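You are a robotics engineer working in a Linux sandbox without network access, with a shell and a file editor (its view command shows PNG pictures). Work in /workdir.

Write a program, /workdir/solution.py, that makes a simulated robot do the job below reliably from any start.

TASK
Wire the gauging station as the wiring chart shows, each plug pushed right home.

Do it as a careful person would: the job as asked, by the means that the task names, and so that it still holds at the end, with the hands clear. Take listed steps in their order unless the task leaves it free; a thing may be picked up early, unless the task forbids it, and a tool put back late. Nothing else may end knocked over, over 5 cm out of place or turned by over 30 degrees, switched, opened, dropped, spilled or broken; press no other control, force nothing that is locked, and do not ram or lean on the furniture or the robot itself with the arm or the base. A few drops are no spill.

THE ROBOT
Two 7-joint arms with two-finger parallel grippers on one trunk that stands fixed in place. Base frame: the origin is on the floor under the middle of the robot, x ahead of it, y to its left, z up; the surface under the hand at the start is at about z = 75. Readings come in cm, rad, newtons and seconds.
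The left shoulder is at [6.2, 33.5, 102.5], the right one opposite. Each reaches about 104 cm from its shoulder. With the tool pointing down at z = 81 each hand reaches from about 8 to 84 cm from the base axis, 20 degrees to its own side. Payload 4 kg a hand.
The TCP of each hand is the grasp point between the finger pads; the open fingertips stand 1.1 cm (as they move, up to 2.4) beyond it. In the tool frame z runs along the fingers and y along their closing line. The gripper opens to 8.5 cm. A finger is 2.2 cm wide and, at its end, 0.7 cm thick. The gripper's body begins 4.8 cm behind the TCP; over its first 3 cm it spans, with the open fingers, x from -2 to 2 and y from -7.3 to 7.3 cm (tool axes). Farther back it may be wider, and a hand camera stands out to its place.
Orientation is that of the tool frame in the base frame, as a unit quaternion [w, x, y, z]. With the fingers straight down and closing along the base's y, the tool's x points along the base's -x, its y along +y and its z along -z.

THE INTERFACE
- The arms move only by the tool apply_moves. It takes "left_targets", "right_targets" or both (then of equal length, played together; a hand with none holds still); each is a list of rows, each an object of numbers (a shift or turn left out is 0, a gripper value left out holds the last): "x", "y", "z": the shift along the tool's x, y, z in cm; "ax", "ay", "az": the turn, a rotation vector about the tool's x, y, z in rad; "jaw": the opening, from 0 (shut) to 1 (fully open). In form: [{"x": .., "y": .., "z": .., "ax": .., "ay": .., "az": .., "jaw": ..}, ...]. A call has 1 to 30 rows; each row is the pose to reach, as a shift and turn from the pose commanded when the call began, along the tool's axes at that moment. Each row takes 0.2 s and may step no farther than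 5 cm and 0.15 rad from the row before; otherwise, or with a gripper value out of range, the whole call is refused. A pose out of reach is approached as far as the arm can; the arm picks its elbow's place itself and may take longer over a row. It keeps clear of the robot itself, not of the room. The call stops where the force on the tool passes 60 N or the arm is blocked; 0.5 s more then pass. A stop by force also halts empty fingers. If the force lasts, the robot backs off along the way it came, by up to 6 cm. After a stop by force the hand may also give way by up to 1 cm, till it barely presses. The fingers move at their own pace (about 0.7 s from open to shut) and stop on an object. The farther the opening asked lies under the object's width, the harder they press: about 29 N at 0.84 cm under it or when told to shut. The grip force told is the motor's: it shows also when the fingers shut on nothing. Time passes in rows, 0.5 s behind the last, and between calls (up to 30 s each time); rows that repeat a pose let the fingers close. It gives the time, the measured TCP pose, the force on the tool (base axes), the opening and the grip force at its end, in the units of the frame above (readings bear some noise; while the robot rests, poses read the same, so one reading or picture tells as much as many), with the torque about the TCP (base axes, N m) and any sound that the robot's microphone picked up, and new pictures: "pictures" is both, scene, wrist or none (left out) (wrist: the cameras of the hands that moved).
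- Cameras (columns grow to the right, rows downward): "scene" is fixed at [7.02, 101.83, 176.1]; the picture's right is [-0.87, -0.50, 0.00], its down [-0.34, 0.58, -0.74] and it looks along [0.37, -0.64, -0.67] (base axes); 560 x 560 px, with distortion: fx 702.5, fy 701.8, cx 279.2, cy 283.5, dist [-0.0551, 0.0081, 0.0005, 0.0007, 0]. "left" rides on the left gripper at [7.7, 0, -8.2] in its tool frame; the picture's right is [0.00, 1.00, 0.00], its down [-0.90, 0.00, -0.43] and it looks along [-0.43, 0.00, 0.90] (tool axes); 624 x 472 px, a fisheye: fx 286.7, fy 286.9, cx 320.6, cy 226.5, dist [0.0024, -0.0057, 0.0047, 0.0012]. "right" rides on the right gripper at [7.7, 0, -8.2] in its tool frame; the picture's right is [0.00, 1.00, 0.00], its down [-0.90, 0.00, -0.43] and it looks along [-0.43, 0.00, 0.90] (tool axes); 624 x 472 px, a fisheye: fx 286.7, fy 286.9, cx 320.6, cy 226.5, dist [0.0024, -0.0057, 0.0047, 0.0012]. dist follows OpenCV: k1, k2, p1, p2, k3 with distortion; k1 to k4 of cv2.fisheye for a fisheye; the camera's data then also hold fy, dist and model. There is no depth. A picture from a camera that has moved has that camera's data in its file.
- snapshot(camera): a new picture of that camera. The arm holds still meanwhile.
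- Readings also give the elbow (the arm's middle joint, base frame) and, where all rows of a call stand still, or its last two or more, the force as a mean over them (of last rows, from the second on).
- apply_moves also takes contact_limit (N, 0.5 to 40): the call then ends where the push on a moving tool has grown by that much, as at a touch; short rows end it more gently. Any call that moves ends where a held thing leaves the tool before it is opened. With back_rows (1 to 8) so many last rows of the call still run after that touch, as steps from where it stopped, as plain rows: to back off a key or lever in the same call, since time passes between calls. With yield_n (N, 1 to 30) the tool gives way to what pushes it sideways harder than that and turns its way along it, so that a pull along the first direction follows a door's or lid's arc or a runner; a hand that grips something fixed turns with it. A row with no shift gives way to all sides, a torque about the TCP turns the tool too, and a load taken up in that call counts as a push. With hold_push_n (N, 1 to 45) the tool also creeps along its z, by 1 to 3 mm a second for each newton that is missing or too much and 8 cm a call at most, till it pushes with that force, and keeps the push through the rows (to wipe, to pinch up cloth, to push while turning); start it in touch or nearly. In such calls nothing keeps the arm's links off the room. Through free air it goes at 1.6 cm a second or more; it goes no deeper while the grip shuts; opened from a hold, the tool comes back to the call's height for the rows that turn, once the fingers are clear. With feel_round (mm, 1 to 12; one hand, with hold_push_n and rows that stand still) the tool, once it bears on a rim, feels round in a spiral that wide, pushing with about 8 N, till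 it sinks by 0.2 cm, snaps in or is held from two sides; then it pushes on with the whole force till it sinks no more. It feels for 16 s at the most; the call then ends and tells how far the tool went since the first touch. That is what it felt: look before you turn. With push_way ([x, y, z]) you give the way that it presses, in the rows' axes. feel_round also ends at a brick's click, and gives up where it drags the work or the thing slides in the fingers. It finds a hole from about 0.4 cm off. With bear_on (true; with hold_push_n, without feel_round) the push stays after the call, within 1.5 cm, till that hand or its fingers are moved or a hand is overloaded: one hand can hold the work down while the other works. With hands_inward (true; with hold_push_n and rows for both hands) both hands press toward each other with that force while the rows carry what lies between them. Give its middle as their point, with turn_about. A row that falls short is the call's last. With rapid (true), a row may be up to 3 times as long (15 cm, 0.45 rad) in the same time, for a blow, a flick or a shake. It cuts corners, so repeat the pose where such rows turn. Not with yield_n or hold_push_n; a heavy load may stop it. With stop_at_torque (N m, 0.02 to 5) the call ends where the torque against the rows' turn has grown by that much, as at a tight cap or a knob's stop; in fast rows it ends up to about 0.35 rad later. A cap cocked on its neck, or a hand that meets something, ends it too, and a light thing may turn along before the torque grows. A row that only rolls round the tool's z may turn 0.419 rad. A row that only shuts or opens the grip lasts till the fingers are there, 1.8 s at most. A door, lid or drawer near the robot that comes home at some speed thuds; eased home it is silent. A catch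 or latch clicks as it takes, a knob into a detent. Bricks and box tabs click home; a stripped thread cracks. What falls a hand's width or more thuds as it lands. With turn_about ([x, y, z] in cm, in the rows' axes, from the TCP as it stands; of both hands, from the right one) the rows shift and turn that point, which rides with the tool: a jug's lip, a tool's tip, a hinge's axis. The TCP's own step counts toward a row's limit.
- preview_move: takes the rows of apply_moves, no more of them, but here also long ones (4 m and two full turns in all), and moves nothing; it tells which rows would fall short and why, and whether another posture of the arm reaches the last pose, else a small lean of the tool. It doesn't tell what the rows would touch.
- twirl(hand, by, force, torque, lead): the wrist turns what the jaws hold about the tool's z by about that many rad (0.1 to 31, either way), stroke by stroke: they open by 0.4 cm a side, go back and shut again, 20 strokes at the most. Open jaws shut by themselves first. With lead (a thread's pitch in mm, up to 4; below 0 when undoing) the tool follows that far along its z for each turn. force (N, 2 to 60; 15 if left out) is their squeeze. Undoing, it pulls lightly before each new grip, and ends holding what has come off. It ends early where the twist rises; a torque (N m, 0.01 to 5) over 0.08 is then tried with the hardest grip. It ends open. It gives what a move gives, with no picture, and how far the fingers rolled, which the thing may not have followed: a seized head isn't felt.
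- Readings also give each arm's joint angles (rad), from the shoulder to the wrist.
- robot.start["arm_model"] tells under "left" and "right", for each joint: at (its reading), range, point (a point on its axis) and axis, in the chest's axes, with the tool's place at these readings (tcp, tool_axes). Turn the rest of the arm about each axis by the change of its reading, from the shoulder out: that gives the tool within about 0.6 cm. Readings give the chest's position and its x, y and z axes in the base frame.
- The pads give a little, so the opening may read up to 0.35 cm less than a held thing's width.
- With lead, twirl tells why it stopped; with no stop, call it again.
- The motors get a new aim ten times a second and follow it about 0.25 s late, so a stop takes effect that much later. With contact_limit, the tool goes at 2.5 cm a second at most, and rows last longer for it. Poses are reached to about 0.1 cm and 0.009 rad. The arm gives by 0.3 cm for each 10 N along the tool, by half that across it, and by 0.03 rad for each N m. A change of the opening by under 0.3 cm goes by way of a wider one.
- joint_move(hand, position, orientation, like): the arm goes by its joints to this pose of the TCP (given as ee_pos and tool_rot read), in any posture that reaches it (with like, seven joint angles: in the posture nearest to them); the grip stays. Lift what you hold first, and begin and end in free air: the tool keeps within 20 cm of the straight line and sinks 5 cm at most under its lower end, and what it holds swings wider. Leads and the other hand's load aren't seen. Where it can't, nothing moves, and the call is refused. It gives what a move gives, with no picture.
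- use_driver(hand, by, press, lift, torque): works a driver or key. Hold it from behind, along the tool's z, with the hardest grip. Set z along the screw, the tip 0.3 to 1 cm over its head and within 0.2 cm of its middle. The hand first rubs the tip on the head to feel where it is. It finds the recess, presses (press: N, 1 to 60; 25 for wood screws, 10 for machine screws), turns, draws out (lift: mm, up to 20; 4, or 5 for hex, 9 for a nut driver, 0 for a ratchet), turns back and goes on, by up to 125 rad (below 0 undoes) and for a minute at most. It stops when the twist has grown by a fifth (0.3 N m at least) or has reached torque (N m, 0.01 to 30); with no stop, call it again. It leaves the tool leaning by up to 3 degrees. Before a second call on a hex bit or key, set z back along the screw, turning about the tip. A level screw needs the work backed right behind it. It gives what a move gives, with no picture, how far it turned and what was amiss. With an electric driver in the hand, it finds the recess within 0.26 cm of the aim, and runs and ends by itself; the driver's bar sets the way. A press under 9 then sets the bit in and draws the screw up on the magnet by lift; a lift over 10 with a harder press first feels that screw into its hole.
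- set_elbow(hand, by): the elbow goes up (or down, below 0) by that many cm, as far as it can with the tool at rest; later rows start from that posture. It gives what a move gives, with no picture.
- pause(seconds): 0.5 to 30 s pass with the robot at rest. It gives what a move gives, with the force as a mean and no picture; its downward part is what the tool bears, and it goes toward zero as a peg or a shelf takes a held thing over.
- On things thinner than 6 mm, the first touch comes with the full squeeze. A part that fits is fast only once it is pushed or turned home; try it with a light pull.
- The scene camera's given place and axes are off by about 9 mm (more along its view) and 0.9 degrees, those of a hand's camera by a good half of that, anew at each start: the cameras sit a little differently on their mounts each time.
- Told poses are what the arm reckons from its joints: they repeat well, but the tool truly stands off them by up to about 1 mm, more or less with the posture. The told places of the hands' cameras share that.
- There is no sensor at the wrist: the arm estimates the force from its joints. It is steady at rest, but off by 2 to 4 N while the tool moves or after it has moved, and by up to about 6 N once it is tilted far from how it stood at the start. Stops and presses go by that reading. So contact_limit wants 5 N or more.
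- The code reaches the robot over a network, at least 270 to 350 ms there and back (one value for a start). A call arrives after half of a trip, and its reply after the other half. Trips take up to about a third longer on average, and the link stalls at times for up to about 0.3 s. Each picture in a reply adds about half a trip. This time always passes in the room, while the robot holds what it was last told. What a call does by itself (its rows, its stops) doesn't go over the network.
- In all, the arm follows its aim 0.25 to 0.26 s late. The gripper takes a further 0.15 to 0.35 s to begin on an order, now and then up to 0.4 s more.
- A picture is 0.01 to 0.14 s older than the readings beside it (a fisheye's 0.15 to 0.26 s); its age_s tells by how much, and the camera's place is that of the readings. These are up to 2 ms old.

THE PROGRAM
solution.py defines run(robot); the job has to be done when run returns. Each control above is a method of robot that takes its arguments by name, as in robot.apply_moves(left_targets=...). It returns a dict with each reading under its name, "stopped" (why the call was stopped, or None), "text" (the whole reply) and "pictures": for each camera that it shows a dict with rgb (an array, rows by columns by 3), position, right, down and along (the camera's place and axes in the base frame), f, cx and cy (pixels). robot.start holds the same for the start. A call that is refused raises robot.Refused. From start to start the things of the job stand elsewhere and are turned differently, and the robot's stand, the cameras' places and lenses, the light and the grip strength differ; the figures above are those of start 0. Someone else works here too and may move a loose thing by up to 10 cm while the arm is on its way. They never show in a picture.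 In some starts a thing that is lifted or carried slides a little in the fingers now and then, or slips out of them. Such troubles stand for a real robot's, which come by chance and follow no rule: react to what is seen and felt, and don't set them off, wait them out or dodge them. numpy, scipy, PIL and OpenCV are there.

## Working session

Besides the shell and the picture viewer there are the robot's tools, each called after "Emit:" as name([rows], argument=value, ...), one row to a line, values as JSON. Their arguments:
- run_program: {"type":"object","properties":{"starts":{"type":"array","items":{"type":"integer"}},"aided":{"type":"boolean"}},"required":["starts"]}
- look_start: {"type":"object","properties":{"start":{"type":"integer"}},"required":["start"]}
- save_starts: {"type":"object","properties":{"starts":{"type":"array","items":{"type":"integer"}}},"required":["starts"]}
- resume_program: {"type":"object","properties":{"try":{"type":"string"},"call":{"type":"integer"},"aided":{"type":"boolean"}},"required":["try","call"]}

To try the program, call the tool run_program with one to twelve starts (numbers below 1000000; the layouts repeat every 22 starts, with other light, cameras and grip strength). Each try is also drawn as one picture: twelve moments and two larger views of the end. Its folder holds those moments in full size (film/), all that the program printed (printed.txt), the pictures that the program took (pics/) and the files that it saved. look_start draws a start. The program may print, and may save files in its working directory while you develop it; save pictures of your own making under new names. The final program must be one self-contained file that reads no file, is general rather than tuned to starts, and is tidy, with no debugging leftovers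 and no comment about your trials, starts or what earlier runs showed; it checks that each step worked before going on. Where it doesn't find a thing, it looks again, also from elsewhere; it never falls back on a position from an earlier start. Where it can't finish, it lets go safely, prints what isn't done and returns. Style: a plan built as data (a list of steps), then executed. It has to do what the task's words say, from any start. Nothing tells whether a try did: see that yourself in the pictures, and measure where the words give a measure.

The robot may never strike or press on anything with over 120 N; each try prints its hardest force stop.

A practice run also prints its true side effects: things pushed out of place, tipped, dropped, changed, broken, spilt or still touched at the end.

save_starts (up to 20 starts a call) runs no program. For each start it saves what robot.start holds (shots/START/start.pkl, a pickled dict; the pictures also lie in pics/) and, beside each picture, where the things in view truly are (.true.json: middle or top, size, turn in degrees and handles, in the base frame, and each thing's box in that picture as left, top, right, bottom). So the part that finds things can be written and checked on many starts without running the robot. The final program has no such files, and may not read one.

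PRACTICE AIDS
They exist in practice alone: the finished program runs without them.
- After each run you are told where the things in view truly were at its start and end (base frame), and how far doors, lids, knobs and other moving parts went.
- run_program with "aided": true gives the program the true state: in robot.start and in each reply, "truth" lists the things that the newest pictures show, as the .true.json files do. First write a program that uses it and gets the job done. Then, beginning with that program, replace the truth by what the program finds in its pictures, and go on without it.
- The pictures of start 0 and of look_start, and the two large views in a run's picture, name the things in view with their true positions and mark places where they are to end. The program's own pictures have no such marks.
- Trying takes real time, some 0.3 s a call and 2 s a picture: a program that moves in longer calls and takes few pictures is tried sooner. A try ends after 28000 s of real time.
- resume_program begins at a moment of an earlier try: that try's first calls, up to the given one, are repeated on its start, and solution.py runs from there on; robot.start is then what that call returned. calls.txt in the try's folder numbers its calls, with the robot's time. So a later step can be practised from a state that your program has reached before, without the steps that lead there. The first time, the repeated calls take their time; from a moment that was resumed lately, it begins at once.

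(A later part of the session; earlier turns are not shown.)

```bash
cd /workdir && cat src/a_head.py src/b_arm.py src/c_view.py
```

```text
"""Wires the gauging station as its chart shows.

Lengths are in cm, angles in rad, forces in N; places are in the robot's base frame.
"""
from collections import namedtuple
from contextlib import suppress

import cv2
import numpy as np
from scipy import ndimage, optimize
from scipy.cluster import hierarchy
from scipy.spatial.transform import Rotation

TABLE = 75.0
UP = np.array([0.0, 0.0, 1.0])
SOCKET_HEIGHT = 4.0
PLUG_LEVEL = TABLE + 0.7
SAFE = TABLE + 16.0
CAMERA = np.array([7.7, 0.0, -8.2])


class Trouble(Exception):
    """A step did not work out."""


def unit(v):
    return np.asarray(v, float) / np.linalg.norm(v)


def turn(rotvec):
    return cv2.Rodrigues(np.asarray(rotvec, float))[0]


def rotvec(matrix):
    return Rotation.from_matrix(matrix).as_rotvec()


def wrap(angle):
    return (angle + np.pi) % (2 * np.pi) - np.pi


def ahead(heading):
    return np.array([np.cos(heading), np.sin(heading), 0.0])


def attitude(heading, tilt=0.0, roll=0.0):
    """Tool axes: fingers down, camera behind, fingertips swung ahead by tilt and left by roll."""
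    return turn([0, 0, heading]) @ turn([roll, 0, 0]) @ turn([0, -tilt, 0]) @ np.diag([-1.0, 1, -1])


# ---------------------------------------------------------------- arms

class Chain:
    """Kinematics of one arm."""

    def __init__(self, start, hand):
        model = start["arm_model"][hand]
        chest, origin = np.array(start["chest axes"]).T, np.array(start["chest position"])
        self.rest, self.limit = np.array(model["at"]), np.array(model["range"])
        self.points = np.array(model["point"]) @ chest.T + origin
        self.axes = np.array([unit(chest @ axis) for axis in model["axis"]])
        self.tcp = chest @ model["tcp"] + origin
        self.tool = Rotation.from_matrix(chest @ np.array(model["tool_axes"]).T).as_matrix()

    def forward(self, q):
        """TCP, tool axes, and each joint's point and axis."""
        rot, shift, points, axes = np.eye(3), np.zeros(3), [], []
        for point, axis, angle in zip(self.points, self.axes, np.asarray(q) - self.rest):
            points.append(rot @ point + shift)
            axes.append(rot @ axis)
            rot = rot @ turn(axis * angle)
            shift = points[-1] - rot @ point
        return rot @ self.tcp + shift, rot @ self.tool, np.array(points), np.array(axes)

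    @staticmethod
    def lean(points):
        """How far the elbow is swung to the left about the line from shoulder to wrist."""
        line = unit(points[5] - points[1])
        left = unit([-line[1], line[0], 0.0])
        elbow = points[3] - points[1]
        return np.arctan2(elbow @ left, elbow @ np.cross(line, left))

    def inverse(self, pos, rot, seed, lean):
        """Joint angles near seed for a pose and an elbow lean, or None."""
        q = np.array(seed, float)
        for _ in range(40):
            tcp, tool, points, axes = self.forward(q)
            now = self.lean(points)
            error = np.r_[(pos - tcp) / 30, rotvec(rot @ tool.T), lean - now]
            if np.abs(error).max() < 2e-3:
                return wrap(q)
            jac = np.vstack([np.cross(axes, tcp - points).T / 30, axes.T, np.zeros(7)])
            for i in range(4):
                moved = points.copy()
                moved[i + 1:] += 1e-4 * np.cross(axes[i], points[i + 1:] - points[i])
                jac[6, i] = (self.lean(moved) - now) / 1e-4
            step = np.linalg.solve(jac.T @ jac + 1e-4 * np.eye(7), jac.T @ error)
            q += step * min(1.0, 0.4 / np.abs(step).max())
        return None


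class Arm:
    """One arm with its gripper and camera.

    It works with the wrist turned over, which puts the stops of the last joint behind the hand,
    and with the elbow leaning left, away from the wall at the bench's right end.
    """
    TURN_OVER = {"left": (-0.75, 0.25, -0.9, 1.5, 0.35), "right": (1.05, 0.25, 0.9, 1.5, -0.35)}
    HOME = {"left": (42.0, 54.0, 108.0), "right": (42.0, -35.0, 108.0)}
    JOINT_ROOM = np.array([0.15, 0.15, 0.15, 0.05, 0.12, 0.15, 0.2])

    def __init__(self, robot, hand):
        self.robot, self.hand = robot, hand
        self.chain = Chain(robot.start, hand)
        self.mount = np.zeros(6)
        *upper, twist = self.TURN_OVER[hand]
        self.seed = np.r_[upper, twist - np.sign(twist) * np.pi, -1.2, 0.0]
        self.read(robot.start)
        self.aim = self.pos, self.rot
        self.held = None

    def read(self, reply):
        w, x, y, z = reply[self.hand + "_tool_rot"]
        self.rot = Rotation.from_quat([x, y, z, w]).as_matrix()
        self.pos = np.array(reply[self.hand + "_ee_pos"], float)
        self.force = np.array(reply[self.hand + "_wrist_force"], float)
        self.width = reply[self.hand + "_gripper_width"]
        self.joints = np.array(reply[self.hand + "_joint angles"], float)
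        self.text = reply["text"]

    def look(self):
        return View(self.robot.snapshot(camera=self.hand)["pictures"][self.hand], self.mount)

    def posture(self, pos, rot, then=None):
        """Joint angles for a pose, from which the hand can go straight on to a second place; or None."""
        for lean in (0.3, 0.5, 0.75, 1.0):
            q = self.solve(pos, rot, lean)
            if q is not None and (then is None or self.solve(then, rot, lean) is not None):
                return q
        return None

    def solve(self, pos, rot, lean):
        """Joint angles that keep the joints off their stops and the elbow off the robot's mast, or None."""
        chain = self.chain
        wrist = pos - rot[:, 2] * np.linalg.norm(chain.tcp - chain.points[5])
        if np.linalg.norm(wrist - chain.points[1]) > 72.0 or (q := chain.inverse(pos, rot, self.seed, lean)) is None:
            return None
        if q[5] > 0:
            q[4:] = wrap(q[4] + np.pi), -q[5], wrap(q[6] + np.pi)
        room = np.minimum(q - chain.limit[:, 0], chain.limit[:, 1] - q)
        elbow = chain.forward(q)[2][3]
        usual = q[4] * self.seed[4] > 0 and q[1] > 0 and q[5] < -0.3
        return q if usual and (room > self.JOINT_ROOM).all() and np.hypot(elbow[0] + 5, elbow[1]) > 18 else None

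    def reaches(self, pos, rot):
        """Whether the hand can come down to a pose from the safe height."""
        return self.posture(np.r_[pos[:2], SAFE], rot, pos) is not None

    def to_joints(self, q, pose=None):
        """Goes to joint angles; False where the robot knows no way there."""
        pos, rot = pose or self.chain.forward(q)[:2]
        x, y, z, w = Rotation.from_matrix(rot).as_quat().tolist()
        try:
            reply = self.robot.joint_move(hand=self.hand, position=pos.tolist(),
                                          orientation=[w, x, y, z], like=np.asarray(q).tolist())
        except self.robot.Refused:
            return False
        self.read(reply)
        self.aim = (self.pos, self.rot) if reply["stopped"] else (pos, rot)
        if reply["stopped"] or np.linalg.norm(self.pos - pos) > 1.5:
            raise Trouble(f"the {self.hand} arm was stopped: {reply['stopped']}")
        return True

    def turn_wrist_over(self):
        *upper, twist = self.TURN_OVER[self.hand]
        for q in (np.r_[upper, twist, 0.5, np.clip(self.joints[6], -2.8, 2.8)], np.r_[self.seed[:5], -0.5, 0.0]):
            if not self.to_joints(q):
                raise Trouble(f"the {self.hand} wrist could not be turned over")

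    def rows(self, path, jaw=None):
        """Rows for apply_moves through a list of poses."""
        pos, rot = self.aim
        rows = [dict(zip(("x", "y", "z", "ax", "ay", "az"),
                         np.r_[rot.T @ (p - pos), rotvec(rot.T @ r)].tolist())) for p, r in path]
        return [dict(row, jaw=jaw / 8.5) for row in rows] if jaw is not None else rows

    def follow(self, waypoints, jaw=None, stride=4.0, rest=0, **options):
        """Moves in straight lines through (place, axes) pairs; returns why it stopped early, or None."""
        path, (pos, rot) = [], self.aim
        for goal, goal_rot in waypoints:
            spin = rotvec(rot.T @ goal_rot)
            n = int(np.ceil(max(np.linalg.norm(goal - pos) / stride, np.linalg.norm(spin) / 0.13, 1)))
            path += [(pos + (goal - pos) * i / n, rot @ turn(spin * i / n)) for i in range(1, n + 1)]
            pos, rot = path[-1]
        path += path[-1:] * rest
        while path:
            n = next((i for i, (_, r) in enumerate(path[:30])
                      if np.linalg.norm(rotvec(self.aim[1].T @ r)) > 2.0), 30)
            part, path = path[:n], path[n:]
            try:
                reply = self.robot.apply_moves(**{self.hand + "_targets": self.rows(part, jaw)}, **options)
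            except self.robot.Refused as refusal:
                raise Trouble(f"a move was refused: {refusal}") from refusal
            self.read(reply)
            self.aim = part[-1]
            short = (np.linalg.norm(self.pos - self.aim[0]) > 2.0
                     or np.linalg.norm(rotvec(self.rot.T @ self.aim[1])) > 0.08 or "short" in self.text)
            if reply["stopped"] or short or "hold_push_n" in options:
                self.aim = self.pos, self.rot
                return reply["stopped"] or ("fell short" if short else None)
        return None

    def move(self, pos=None, rot=None, **options):
        pos = self.aim[0] if pos is None else np.asarray(pos, float)
        return self.follow([(pos, self.aim[1] if rot is None else rot)], **options)

    def travel(self, pos, rot, then=None):
        """Goes through free air by the joints, in pieces that stay near the straight line."""
        pos = np.asarray(pos, float)
        goal = self.posture(pos, rot, then)
        if goal is None:
            raise Trouble(f"{pos.round()} is out of the {self.hand} arm's reach")
        for _ in range(3):
            straight = (self.pos + pos) / 2
            tcp, tool, _, _ = self.chain.forward((self.joints + goal) / 2)
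            if np.linalg.norm(tcp - straight) < 5.0 and tcp[2] > min(self.pos[2], pos[2]) - 1.0:
                break
            middle = self.posture(straight, tool)
            if middle is None or not self.to_joints(middle):
                break
        if not self.to_joints(goal, (pos, rot)) and self.move(pos, rot):
            raise Trouble(f"the {self.hand} arm finds no way to {pos.round()}")

    def go_above(self, pos, rot):
        """Goes to the safe height over a pose."""
        self.rise()
        self.travel(np.r_[pos[:2], SAFE], rot, pos)

    def rise(self, height=SAFE):
        """Goes straight up to where the hand is clear of the station and the leads."""
        if self.pos[2] < height - 1.0:
            self.move(np.r_[self.aim[0][:2], height])

    def go_home(self):
        home = np.array(self.HOME[self.hand])
        if np.linalg.norm(self.pos - home) > 2.0:
            self.rise()
            self.travel(home, attitude(0.0, 0.3))


# ---------------------------------------------------------------- pictures

class View:
    """A hand camera's picture; mount is the camera's shift and turn from its told pose."""

    def __init__(self, picture, mount):
        self.rgb, self.mount = picture["rgb"].astype(np.float32), mount
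        self.told_pos = np.array(picture["position"], float)
        self.told_axes = np.array([picture["right"], picture["down"], picture["along"]], float)
        self.focal = np.array([picture["f"], picture["fy"]])
        self.centre = np.array([picture["cx"], picture["cy"]])
        self.lens = np.r_[picture["dist"][::-1], 1.0]

    @property
    def pos(self):
        return self.told_pos + self.told_axes.T @ self.mount[:3]

    @property
    def axes(self):
        return turn(self.mount[3:]).T @ self.told_axes

    def project(self, points):
        local = (np.asarray(points, float) - self.pos) @ self.axes.T
        radius = np.hypot(local[..., 0], local[..., 1]) + 1e-9
        angle = np.arctan2(radius, local[..., 2])
        bent = angle * np.polyval(self.lens, angle * angle)
        return self.centre + self.focal * local[..., :2] * (bent / radius)[..., None]

    def locate(self, pixels, height):
        """The points at a given height that pixels show."""
        flat = (pixels - self.centre) / self.focal
        angle = bent = np.linalg.norm(flat, axis=-1, keepdims=True) + 1e-9
        for _ in range(3):
            angle = bent / np.polyval(self.lens, angle * angle)
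        rays = np.concatenate([flat / bent * np.sin(angle), np.cos(angle)], axis=-1) @ self.axes
        return self.pos + rays * (height - self.pos[2]) / rays[..., 2:]

    def sample(self, points):
        """Colours at a two-dimensional array of points."""
        return cv2.remap(self.rgb, self.project(points).astype(np.float32), None, cv2.INTER_LINEAR)


def grid(origin, first, a, second, b):
    """The points origin + a[i] * first + b[j] * second."""
    return origin + a[:, None, None] * np.asarray(first) + b[None, :, None] * np.asarray(second)


def peaks(score, size, floor):
    """Indices of the local maxima over floor, best first."""
    found = np.argwhere((score == ndimage.maximum_filter(score, size)) & (score > floor))
    return sorted(map(tuple, found), key=lambda index: -score[index])


def vertex(values):
    """Where the parabola through three neighbouring values peaks, in steps from the middle one."""
    before, middle, after = values
    return (before - after) / (2 * (before - 2 * middle + after) - 1e-9)


def camera_pose(place, heading, tilt, roll=0.0):
    """The hand's pose that puts its camera at a place."""
    rot = attitude(heading, tilt, roll)
    return place - rot @ CAMERA, rot
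```

```bash
cd /workdir && cat src/g_job.py
```

```text
# ---------------------------------------------------------------- the work

Grasp = namedtuple("Grasp", "arm plug backwards")
Held = namedtuple("Held", "colour offset backwards")
TILT = 0.2
OPEN = 2.6
SLACK = 42.0


def fingers_at(point, heading, clear, tilt=TILT):
    """The hand's pose with the fingertips over a point, their lowest corner that clear of the bench."""
    rot = attitude(heading, tilt)
    return np.r_[point[:2], TABLE + clear + 1.1 * np.sin(tilt)] - 2.4 * rot[:, 2], rot


def grasp_pose(plug, backwards=False, clear=0.15, shift=0.0):
    return fingers_at(plug.pos + (shift - 0.25) * ahead(plug.heading), plug.heading + np.pi * backwards, clear)


def hand_outline(pos, rot, jaw):
    """Points on the outside of the fingers, the gripper's body and its camera."""
    z = np.linspace(-12.0, 2.4, 25)
    half = np.interp(z, [-10.0, -7.8, -6.5, -2.2, -1.8, 1.4, 2.4],
                     np.r_[4.5, 7.1, 7.1, jaw / 2 + np.array([3.4, 1.3, 1.3, 0.7])])
    deep = np.interp(z, [-12.0, -7.8, -4.8, -1.8], [4.0, 2.0, 2.0, 1.1])
    signs = np.stack(np.meshgrid(*[[-1, 0, 1]] * 3), -1).reshape(-1, 3)
    body = [np.c_[x * deep, y * half, z] for x, y, _ in signs[::3]]
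    return pos + np.vstack(body + [CAMERA + 2.2 * signs]) @ rot.T


class Wiring:
    """The robot at the station: what it knows, and the steps that it can take."""
    # Places to look at the bench from: hand, share of the row's length, distance from the panels.
    LOOKOUTS = [("left", 0.12, 23.0), ("right", 0.9, 23.0), ("left", 0.4, 18.0), ("right", 0.68, 18.0),
                ("left", -0.12, 26.0), ("right", 1.1, 26.0)]

    def __init__(self, robot):
        self.arms = {hand: Arm(robot, hand) for hand in ("left", "right")}
        self.active = "left"
        self.station = None
        self.leads, self.loose, self.benches = [], [], []
        self.proud = []

    def call_up(self, hand):
        """Sends the other arm out of the way and returns this one, raised."""
        for arm in self.arms.values():
            if arm.hand != hand:
                arm.go_home()
        self.active = hand
        self.arms[hand].rise()
        return self.arms[hand]

    # ------------------------------------------------------------ looking

    def look_from(self, hand, share, out, up, tilt=0.0):
        """A view from a place before the station; None if that is out of reach."""
        station = self.station
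        pose = camera_pose(station.place(share * station.length, out, up), station.heading, tilt)
        if self.arms[hand].posture(*pose) is None:
            return None
        self.call_up(hand).travel(*pose)
        return self.arms[hand].look()

    def find_row_ends(self):
        views = []
        for x, ys, z, tilt in ((35.0, (27.0, -22.0), 112.0, 0.35), (42.0, (36.0, -30.0), 104.0, 0.45),
                               (34.0, (30.0, -26.0), 100.0, 0.6)):
            for arm, y in zip(self.arms.values(), ys):
                if arm.posture(*(pose := camera_pose(np.array([x, y, z]), 0.0, tilt))) is not None:
                    arm.travel(*pose)
                    views.append(arm.look())
            if (ends := find_row(views)) is not None:
                return ends
        raise Trouble("no row of sockets is in sight")

    def find_station(self):
        ends, views = self.find_row_ends(), []
        row = Station(*ends)
        for distance, shift in ((24.0, 0.0), (22.0, -0.08), (26.0, 0.08)):
            for hand, side in (("left", 1), ("right", -1)):
                arm = self.call_up(hand)
                for share, yaw, dip, roll in ((0.2, -0.55, 0.72, 0.0), (0.05, 0.0, 0.9, 0.0), (0.2, 0.0, 0.8, -0.3),
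                                              (0.42, 0.0, 0.75, 0.3), (0.3, 0.55, 0.72, 0.0)):
                    heading = row.heading + side * yaw
                    target = row.place((0.5 - side * (0.5 - share - shift)) * row.length, 0.0, SOCKET_HEIGHT)
                    sight = ahead(heading) * np.cos(dip) - UP * np.sin(dip)
                    pose = camera_pose(target - distance * sight, heading, np.pi / 2 - dip - 0.4, side * roll)
                    if arm.posture(*pose) is not None:
                        arm.travel(*pose)
                        views.append(arm.look())
            sockets = measure_sockets(views, ends, [arm.mount for arm in self.arms.values()])
            if len(sockets) == len(SOCKETS):
                self.station = Station(sockets[0], sockets[-1], dict(zip(SOCKETS, sockets)))
                return True
        raise Trouble(f"{len(sockets)} sockets are in sight, not {len(SOCKETS)}")

    def study_chart(self):
        for hand, share, out in (("right", 0.55, 12.0), ("left", 0.45, 12.0), ("right", 0.62, 8.0), ("left", 0.38, 8.0)):
            view = self.look_from(hand, share, out, 42.0, 0.95)
            if view is not None and (leads := read_chart(view, self.station)):
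                self.leads = leads
                note("chart", hand, leads)
                return True
        raise Trouble("the chart cannot be read")

    def observe(self, view, centre, size):
        """Brings the list of loose plugs up to date from a view of a part of the bench."""
        bench = Bench(view, self.station, centre, size)
        self.loose = [plug for plug in self.loose if not bench.shows(plug.pos[None, None])]
        self.loose += [plug for colour in TINTS for plug in bench.plugs(colour)]
        return bench

    def survey(self, colours=tuple(TINTS)):
        """Looks the bench over, from one place after another till the loose plugs of these colours are found."""
        lookouts = sorted(self.LOOKOUTS[:2], key=lambda lookout: lookout[0] != self.active) + self.LOOKOUTS[2:]
        for hand, share, out in lookouts:
            if all(len(self.plugs(colour, 0.7)) == self.missing(colour) for colour in colours):
                break
            if (view := self.look_from(hand, share, out, 38.0)) is not None:
                centre = self.station.place(share * self.station.length, 16.0)
                self.benches = self.benches[-4:] + [self.observe(view, centre, (22.0, 40.0))]
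        return True

    def missing(self, colour):
        return 2 - list(self.station.seated.values()).count(colour)

    def plugs(self, colour, floor=0.0):
        """The loose plugs of a colour where they were last seen, the clearest first."""
        seen = [plug for plug in self.loose if plug.colour == colour and plug.score > floor]
        return distinct(seen)[:max(self.missing(colour), 0)]

    def forget(self, colour):
        self.loose = [plug for plug in self.loose if plug.colour != colour]

    # ------------------------------------------------------------ choosing

    def fits(self, arm, pos, rot, jaw=OPEN):
        return not self.station.blocks(hand_outline(pos, rot, jaw)) and arm.reaches(pos, rot)

    def cramped(self, plug):
        """Whether a plug lies too near the panels for the hand."""
        pos, rot = grasp_pose(plug)
        return self.station.blocks(hand_outline(pos + 0.5 * self.station.into, rot, OPEN))

    def crowded(self, plug):
        """Whether another plug lies where the fingers have to go."""
        for colour in TINTS:
            for other in self.plugs(colour, 0.7):
                body = other.pos - plug.pos + np.outer(np.linspace(-1.5, 1.5, 7), ahead(other.heading))
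                u, v = np.abs(body @ ahead(plug.heading)), np.abs(body @ ahead(plug.heading + np.pi / 2))
                if np.linalg.norm(other.pos - plug.pos) > 1.0 and ((u < 1.6) & (v < 2.6)).any():
                    return True
        return False

    def grasps(self, plug):
        """The ways to take hold of a plug where it lies."""
        return [Grasp(arm, plug, backwards) for backwards in (False, True) for arm in self.arms.values()
                if not self.crowded(plug) and self.fits(arm, *grasp_pose(plug, backwards))]

    def before_socket(self, arm, name, offset=2.0 * UP):
        """The hand's pose with a plug, held at that offset, just before a socket; None if out of reach."""
        into = self.station.into
        for roll in (0.0, 0.2, 0.35):
            rot = attitude(self.station.heading, TILT, roll if arm.hand == "right" else -roll)
            pos = self.station.seat(name) - 2.1 * into - rot @ offset
            if arm.posture(np.r_[pos[:2], SAFE] - 3.0 * into, rot, pos + 2.5 * into) is not None:
                return pos, rot
        return None

    def anchor(self, colour):
        """The socket that holds one plug of a lead, or None."""
        return next((self.station.sockets[name] for name, seated in self.station.seated.items()
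                     if seated == colour), None)

    # ------------------------------------------------------------ handling

    @staticmethod
    def lower(arm, pos):
        """Goes straight down to a place near the bench; returns how far above it something was touched."""
        arm.move(pos + 3.0 * UP)
        touched = (arm.move(pos + 0.8 * UP, stride=0.5, contact_limit=8)
                   or arm.move(pos, stride=0.12, contact_limit=6))
        if not touched:
            return 0.0
        arm.move(arm.pos + 0.1 * UP)
        return arm.aim[0][2] - pos[2]

    def hover(self, grasp):
        """Brings the open fingers over a plug and finds it anew from there. Returns the grasp and the view of it."""
        arm, plug, backwards = grasp
        for _ in range(4):
            pos, rot = grasp_pose(plug, backwards)
            if not self.fits(arm, pos + 0.3 * UP - 0.3 * self.station.into, rot):
                break
            if np.linalg.norm((pos - arm.pos)[:2]) > 8.0 or np.linalg.norm(rotvec(arm.rot.T @ rot)) > 0.3:
                arm.go_above(pos, rot)
            arm.move(pos + 6.0 * UP, rot, jaw=OPEN, rest=2)
            bench = self.observe(arm.look(), plug.pos, (12.0, 12.0))
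            seen = max((other for other in bench.plugs(plug.colour, 0.45)
                        if other.score > 0.6 or np.linalg.norm(other.pos - plug.pos) < 1.5),
                       key=lambda other: other.score - 0.03 * np.linalg.norm(other.pos - plug.pos), default=None)
            note('hover', plug.colour, seen and (seen.pos - plug.pos, round(wrap(seen.heading - plug.heading), 2), round(seen.score, 2)))
            if seen is None:
                self.forget(plug.colour)
                break
            if np.linalg.norm(seen.pos - plug.pos) < 1.0 and abs(wrap(seen.heading - plug.heading)) < 0.2:
                if self.crowded(seen):
                    break
                return grasp._replace(plug=seen), bench
            plug = seen
        raise Trouble(f"the {plug.colour} plug is not where it can be taken")

    def comb(self, grasp, way):
        """Runs the open fingers along a plug, which pushes off a cable that lies across it."""
        arm, plug, backwards = grasp
        for begin, end in ((-3.2, 4.0), (-3.2, 2.0)):
            poses = [grasp_pose(plug, backwards, 0.45, way * shift) for shift in (begin, end)]
            if all(self.fits(arm, *pose) for pose in poses):
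                arm.move(poses[0][0] + 6.0 * UP, poses[0][1])
                high = self.lower(arm, poses[0][0])
                arm.move(poses[1][0] + high * UP, stride=0.5, contact_limit=10)
                arm.move(arm.aim[0] + 6.0 * UP)
                return

    def pick(self, grasp):
        arm = self.call_up(grasp.arm.hand)
        grasp, bench = self.hover(grasp)
        for way in (1, -1):
            note('cover', round(bench.strangers(grasp.plug, (-1.5, 1.5), (0.0, 0.3)), 2), 'beside', round(bench.strangers(grasp.plug, (-1.6, 1.2), (0.9, 1.4)), 2))
            if bench.strangers(grasp.plug, (-1.5, 1.5), (0.0, 0.3)) < 0.5:
                break
            self.comb(grasp, way)
            grasp, bench = self.hover(grasp)
        plug = grasp.plug
        clear = 0.45 if bench.strangers(plug, (-1.6, 1.2), (0.9, 1.4)) > 0.85 else 0.15
        pos, rot = grasp_pose(plug, grasp.backwards, clear)
        arm.move(pos + 5.0 * UP, rot)
        self.loose = [other for other in self.loose if np.linalg.norm(other.pos - plug.pos) > 2.0]
        if clear + self.lower(arm, pos) > 0.75:
            raise Trouble(f"something keeps the fingers off the {plug.colour} plug")
        arm.move(jaw=0.0, rest=3)
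        note('closed', clear, round(arm.pos[2] - pos[2], 2), arm.width)
        if not 1.25 < arm.width < 1.52:
            raise Trouble(f"the fingers did not get the {plug.colour} plug alone")
        arm.held = Held(plug.colour, arm.rot.T @ (plug.pos - arm.pos) * [1, 0, 1], grasp.backwards)
        anchor, lifted = self.anchor(plug.colour), np.r_[pos[:2], SAFE]
        if anchor is not None and np.linalg.norm(lifted - anchor) > SLACK:
            lifted += unit((anchor - lifted) * [1, 1, 0]) * (np.linalg.norm(lifted - anchor) - SLACK)
        arm.follow([(arm.aim[0] + 2.5 * UP, rot), (lifted, rot)], stride=2.0)
        self.check_hold(arm)

    @staticmethod
    def check_hold(arm):
        if not 1.2 < arm.width < 1.6:
            raise Trouble(f"the {arm.held.colour} plug slipped out of the fingers")

    def rake(self, plug):
        """Draws a plug away from the panels with the fingertips: from behind it, or else from on top."""
        station = self.station
        along, out, _ = station.coordinates(plug.pos)
        for shift in (0.0, -1.0, 1.0, -2.0, 2.0):
            pos, rot = fingers_at(station.place(along + shift, max(out - 3.0, 1.45)), station.heading, 0.45, 0.25)
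            for hand in sorted(self.arms, reverse=bool(pos[1] < 0)):
                if self.fits(self.arms[hand], pos, rot, 1.2):
                    arm = self.call_up(hand)
                    arm.go_above(pos, rot)
                    arm.move(pos + 8.0 * UP, jaw=1.2, rest=3)
                    high = self.lower(arm, pos)
                    note('rake', plug.colour, np.array([along, out, wrap(plug.heading - station.heading)]), round(high, 2))
                    bearing = dict(hold_push_n=5, push_way=(rot.T @ -UP).tolist()) if high else dict(contact_limit=12)
                    arm.move(arm.aim[0] - max(9.5 - out, 5.0) * station.into, stride=0.4, **bearing)
                    arm.move(arm.aim[0] + 0.3 * station.into + 7.0 * UP, jaw=OPEN, stride=2.0, rest=2)
                    self.loose = [other for other in self.loose if np.linalg.norm(other.pos - plug.pos) > 2.0]
                    self.observe(arm.look(), arm.pos, (12.0, 12.0))
                    return
        raise Trouble(f"the {plug.colour} plug lies where the fingers cannot get at it")

    def lay_down(self, arm, name=None):
        """Lays the held plug on a free place, if it can be one from where it can go into the named socket."""
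        station, held = self.station, arm.held
        places = grid(station.place(0.0, 0.0, PLUG_LEVEL - TABLE), station.right,
                      np.arange(-10.0, station.length + 12.0, 1.5), -station.into, np.arange(11.0, 31.0, 1.5))
        room = np.zeros(places.shape[:2])
        for bench in self.benches + [Bench(arm.look(), station, arm.pos, (22.0, 22.0))]:
            room = np.where(bench.shows(places), bench.room(places, held.colour), room)
        wish = station.seat(name) - 20.0 * station.into if name else arm.pos
        cost = 0.08 * np.linalg.norm(places - wish, axis=-1) - np.minimum(room, 3.5)
        if (anchor := self.anchor(held.colour)) is not None:
            cost += 100.0 * (np.linalg.norm(places - anchor, axis=-1) > SLACK)
        takers = [a for a in self.arms.values() if name is None or self.before_socket(a, name)]
        for place in places.reshape(-1, 3)[np.argsort(cost.ravel())[:400]]:
            for heading in station.heading + np.array([0.0, 1.3, -1.3]):
                plug = Plug(held.colour, place, heading, 0.75)
                rot = attitude(heading + np.pi * held.backwards, TILT)
                pos = place + 0.1 * UP - rot @ held.offset
                if self.fits(arm, pos, rot) and any(self.fits(a, *grasp_pose(plug)) for a in takers):
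                    note('lay down', np.array(station.coordinates(place)), round(heading, 1))
                    arm.go_above(pos, rot)
                    self.lower(arm, pos)
                    self.loose.append(plug)
                    return self.release(arm)
        raise Trouble(f"there is no free place for the {held.colour} plug")

    @staticmethod
    def release(arm):
        arm.held = None
        arm.move(jaw=2.5, rest=3)
        arm.move(arm.aim[0] + 4.0 * UP, stride=1.5)
        arm.rise()

    def rock(self, arm, name):
        """Rocks a plug that jams in a socket's mouth, pushing all the while; tells whether it snapped in."""
        station, (pos, rot) = self.station, arm.aim
        mouth = station.sockets[name]
        askew = np.cross(station.into, pos + rot @ arm.held.offset - station.seat(name)) / 3.0
        for pitch, yaw in ((0.0, 0.0), (0.1, 0.0), (-0.1, 0.0), (0.0, 0.08), (0.0, -0.08), (0.2, 0.0)):
            spin = turn(np.clip(askew @ station.right + pitch, -0.15, 0.4) * station.right
                        + np.clip(askew[2] + yaw, -0.12, 0.12) * UP)
            arm.move(mouth + spin @ (pos - mouth), spin @ rot, rest=8,
                     hold_push_n=25, push_way=(arm.aim[1].T @ station.into).tolist())
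            note('rock', askew, pitch, yaw, "snap" in arm.text, arm.force)
            if "snap" in arm.text:
                return True
        return False

    def insert(self, arm, name):
        station, colour = self.station, arm.held.colour
        pos, rot = self.before_socket(arm, name, arm.held.offset)
        arm.travel(np.r_[pos[:2], SAFE] - 3.0 * station.into, rot, pos + 2.5 * station.into)
        note(arm.look() and 'held')
        self.check_hold(arm)
        arm.move(pos + 5.5 * UP, stride=2.0)
        if arm.move(pos, stride=0.5, contact_limit=8):
            raise Trouble(f"something is in the way before {name}")
        arm.move(rest=2, hold_push_n=20, feel_round=5, push_way=(rot.T @ station.into).tolist())
        note('insert', name, "snap" in arm.text, arm.pos + arm.rot @ arm.held.offset - station.seat(name))
        if not ("snap" in arm.text or "it sank" in arm.text and self.rock(arm, name)):
            raise Trouble(f"the {colour} plug did not snap into {name}")
        station.seated[name] = colour
        self.release(arm)

    def recover(self):
        """Frees the hand after trouble: a plug that is still held is laid down."""
        arm = self.arms[self.active]
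        if arm.held is not None and arm.width > 1.0:
            into = self.station.into
            arm.move(arm.pos - into * max(7.0 - self.station.coordinates(arm.pos)[1], 0.0), stride=0.5)
            arm.rise()
            try:
                return self.lay_down(arm)
            except Trouble:
                self.lower(arm, np.r_[arm.pos[:2], TABLE + 2.8])
        if self.station is not None:
            self.release(arm)

    # ------------------------------------------------------------ steps; each tells whether its aim is reached

    def get_ready(self):
        for arm in self.arms.values():
            arm.turn_wrist_over()
        return True

    def draw_out(self, colour):
        """Draws the plugs of a lead away from the panels till the hand has room."""
        self.survey([colour])
        cramped = [plug for plug in self.plugs(colour) if self.cramped(plug)]
        note('draw out', colour, [(np.r_[self.station.coordinates(p.pos)[:2], p.heading, p.score]) for p in self.plugs(colour)])
        if cramped:
            self.rake(cramped[0])
        return not cramped

    def plug_in(self, colour, name):
        """Puts a plug into its socket, or else brings it to a better place."""
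        station = self.station
        if name in station.seated:
            return True
        self.survey([colour])
        leftmost = name == min(next(lead for lead in self.leads if name in lead.sockets).sockets, key=SOCKETS.index)
        plugs = sorted(self.plugs(colour), key=lambda plug: plug.pos @ station.right, reverse=not leftmost)
        note(colour, name, [(np.r_[station.coordinates(p.pos)[:2], p.heading, p.score]) for p in plugs])
        if not plugs:
            raise Trouble(f"no loose {colour} plug is in sight")
        grasps = next(filter(None, map(self.grasps, plugs)), None)
        if grasps is None:
            self.rake(plugs[0])
            return False
        to_left = grasps[0].plug.pos[1] + station.sockets[name][1] > 0
        grasps.sort(key=lambda grasp: (grasp.arm.hand == "left") != to_left)
        direct = [grasp for grasp in grasps if not grasp.backwards and self.before_socket(grasp.arm, name)]
        grasp = (direct or grasps)[0]
        self.pick(grasp)
        (self.insert if direct else self.lay_down)(grasp.arm, name)
        return bool(direct)

    def push_home(self, name):
        """Takes hold of a plug that stands proud of its socket and works it in."""
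        arm = self.call_up(next(hand for hand, arm in self.arms.items() if self.before_socket(arm, name)))
        pos, rot = self.before_socket(arm, name)
        pos = pos + 1.3 * self.station.into
        arm.go_above(pos, rot)
        arm.move(pos + 5.0 * UP, jaw=OPEN, rest=3)
        if not arm.move(pos, stride=0.5, contact_limit=8):
            arm.move(jaw=0.0, rest=3)
            arm.held = Held(self.station.seated[name], 2.0 * UP, False)
            self.rock(arm, name)
        self.release(arm)
        return True

    def inspect(self):
        """Looks at every socket and notes which hold their plug, and which of these plugs stand proud."""
        station = self.station
        places = sorted((("left", 0.1), ("left", 0.42), ("right", 0.6), ("right", 0.9)),
                        key=lambda place: place[0] != self.active)
        views = [view for hand, share in places if (view := self.look_from(hand, share, 12.0, 28.0, 0.1))]
        station.seated, self.proud, self.loose = {}, [], []
        for colour, names in self.leads:
            for name in names:
                nearest = sorted(views, key=lambda view: np.linalg.norm(view.pos - station.seat(name)))[:2]
                there, home = max(socket_state(view, station, name, colour) for view in nearest)
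                if there:
                    station.seated[name] = colour
                if there and not home:
                    self.proud.append(name)
        note('inspect', [name for name in SOCKETS if name not in station.seated], self.proud)
        return True

    def withdraw(self):
        for arm in self.arms.values():
            arm.go_home()
        return True

    def undone(self):
        seated = self.station.seated if self.station else {}
        return [name for name in SOCKETS if name not in seated or name in self.proud]


# ---------------------------------------------------------------- the plan

Step = namedtuple("Step", "action arguments tries")
OPENING = [Step(Wiring.get_ready, (), 2), Step(Wiring.find_station, (), 2), Step(Wiring.study_chart, (), 2)]
CLOSING = [Step(Wiring.withdraw, (), 2)]


def wiring_plan(job):
    """The steps for what is not yet done.

    Leads near the panels come first, and all leads go into the unit before any is closed into a loop,
    so that no wired lead lies on a loose one that has to be carried far.
    """
    leads = [lead for lead in job.leads if job.missing(lead.colour)]
    leads.sort(key=lambda lead: min([job.station.coordinates(plug.pos)[1] for plug in job.plugs(lead.colour)] + [99]))
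    ends = [(colour, name) for colour, names in leads for name in names]
    ends.sort(key=lambda end: not end[1].startswith("unit"))
    return ([Step(Wiring.push_home, (name,), 1) for name in job.proud]
            + [Step(Wiring.draw_out, (lead.colour,), 6) for lead in leads]
            + [Step(Wiring.plug_in, end, 6) for end in ends]
            + [Step(Wiring.inspect, (), 2)])


def carry_out(job, step):
    """Tries a step till its aim is reached; tells whether it was."""
    for _ in range(step.tries):
        try:
            if step.action(job, *step.arguments):
                return True
        except Trouble as trouble:
            print(trouble)
            with suppress(Trouble):
                job.recover()
    return False


def run(robot):
    job = Wiring(robot)
    keep(job)
    if all(carry_out(job, step) for step in OPENING):
        for _ in range(3):
            if job.undone():
                carry_out(job, Step(Wiring.survey, (), 2))
                for step in wiring_plan(job):
                    carry_out(job, step)
    for step in CLOSING:
        carry_out(job, step)
    print("Not done: " + ", ".join(job.undone()) if job.undone() else "Done: every plug is home.")
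```

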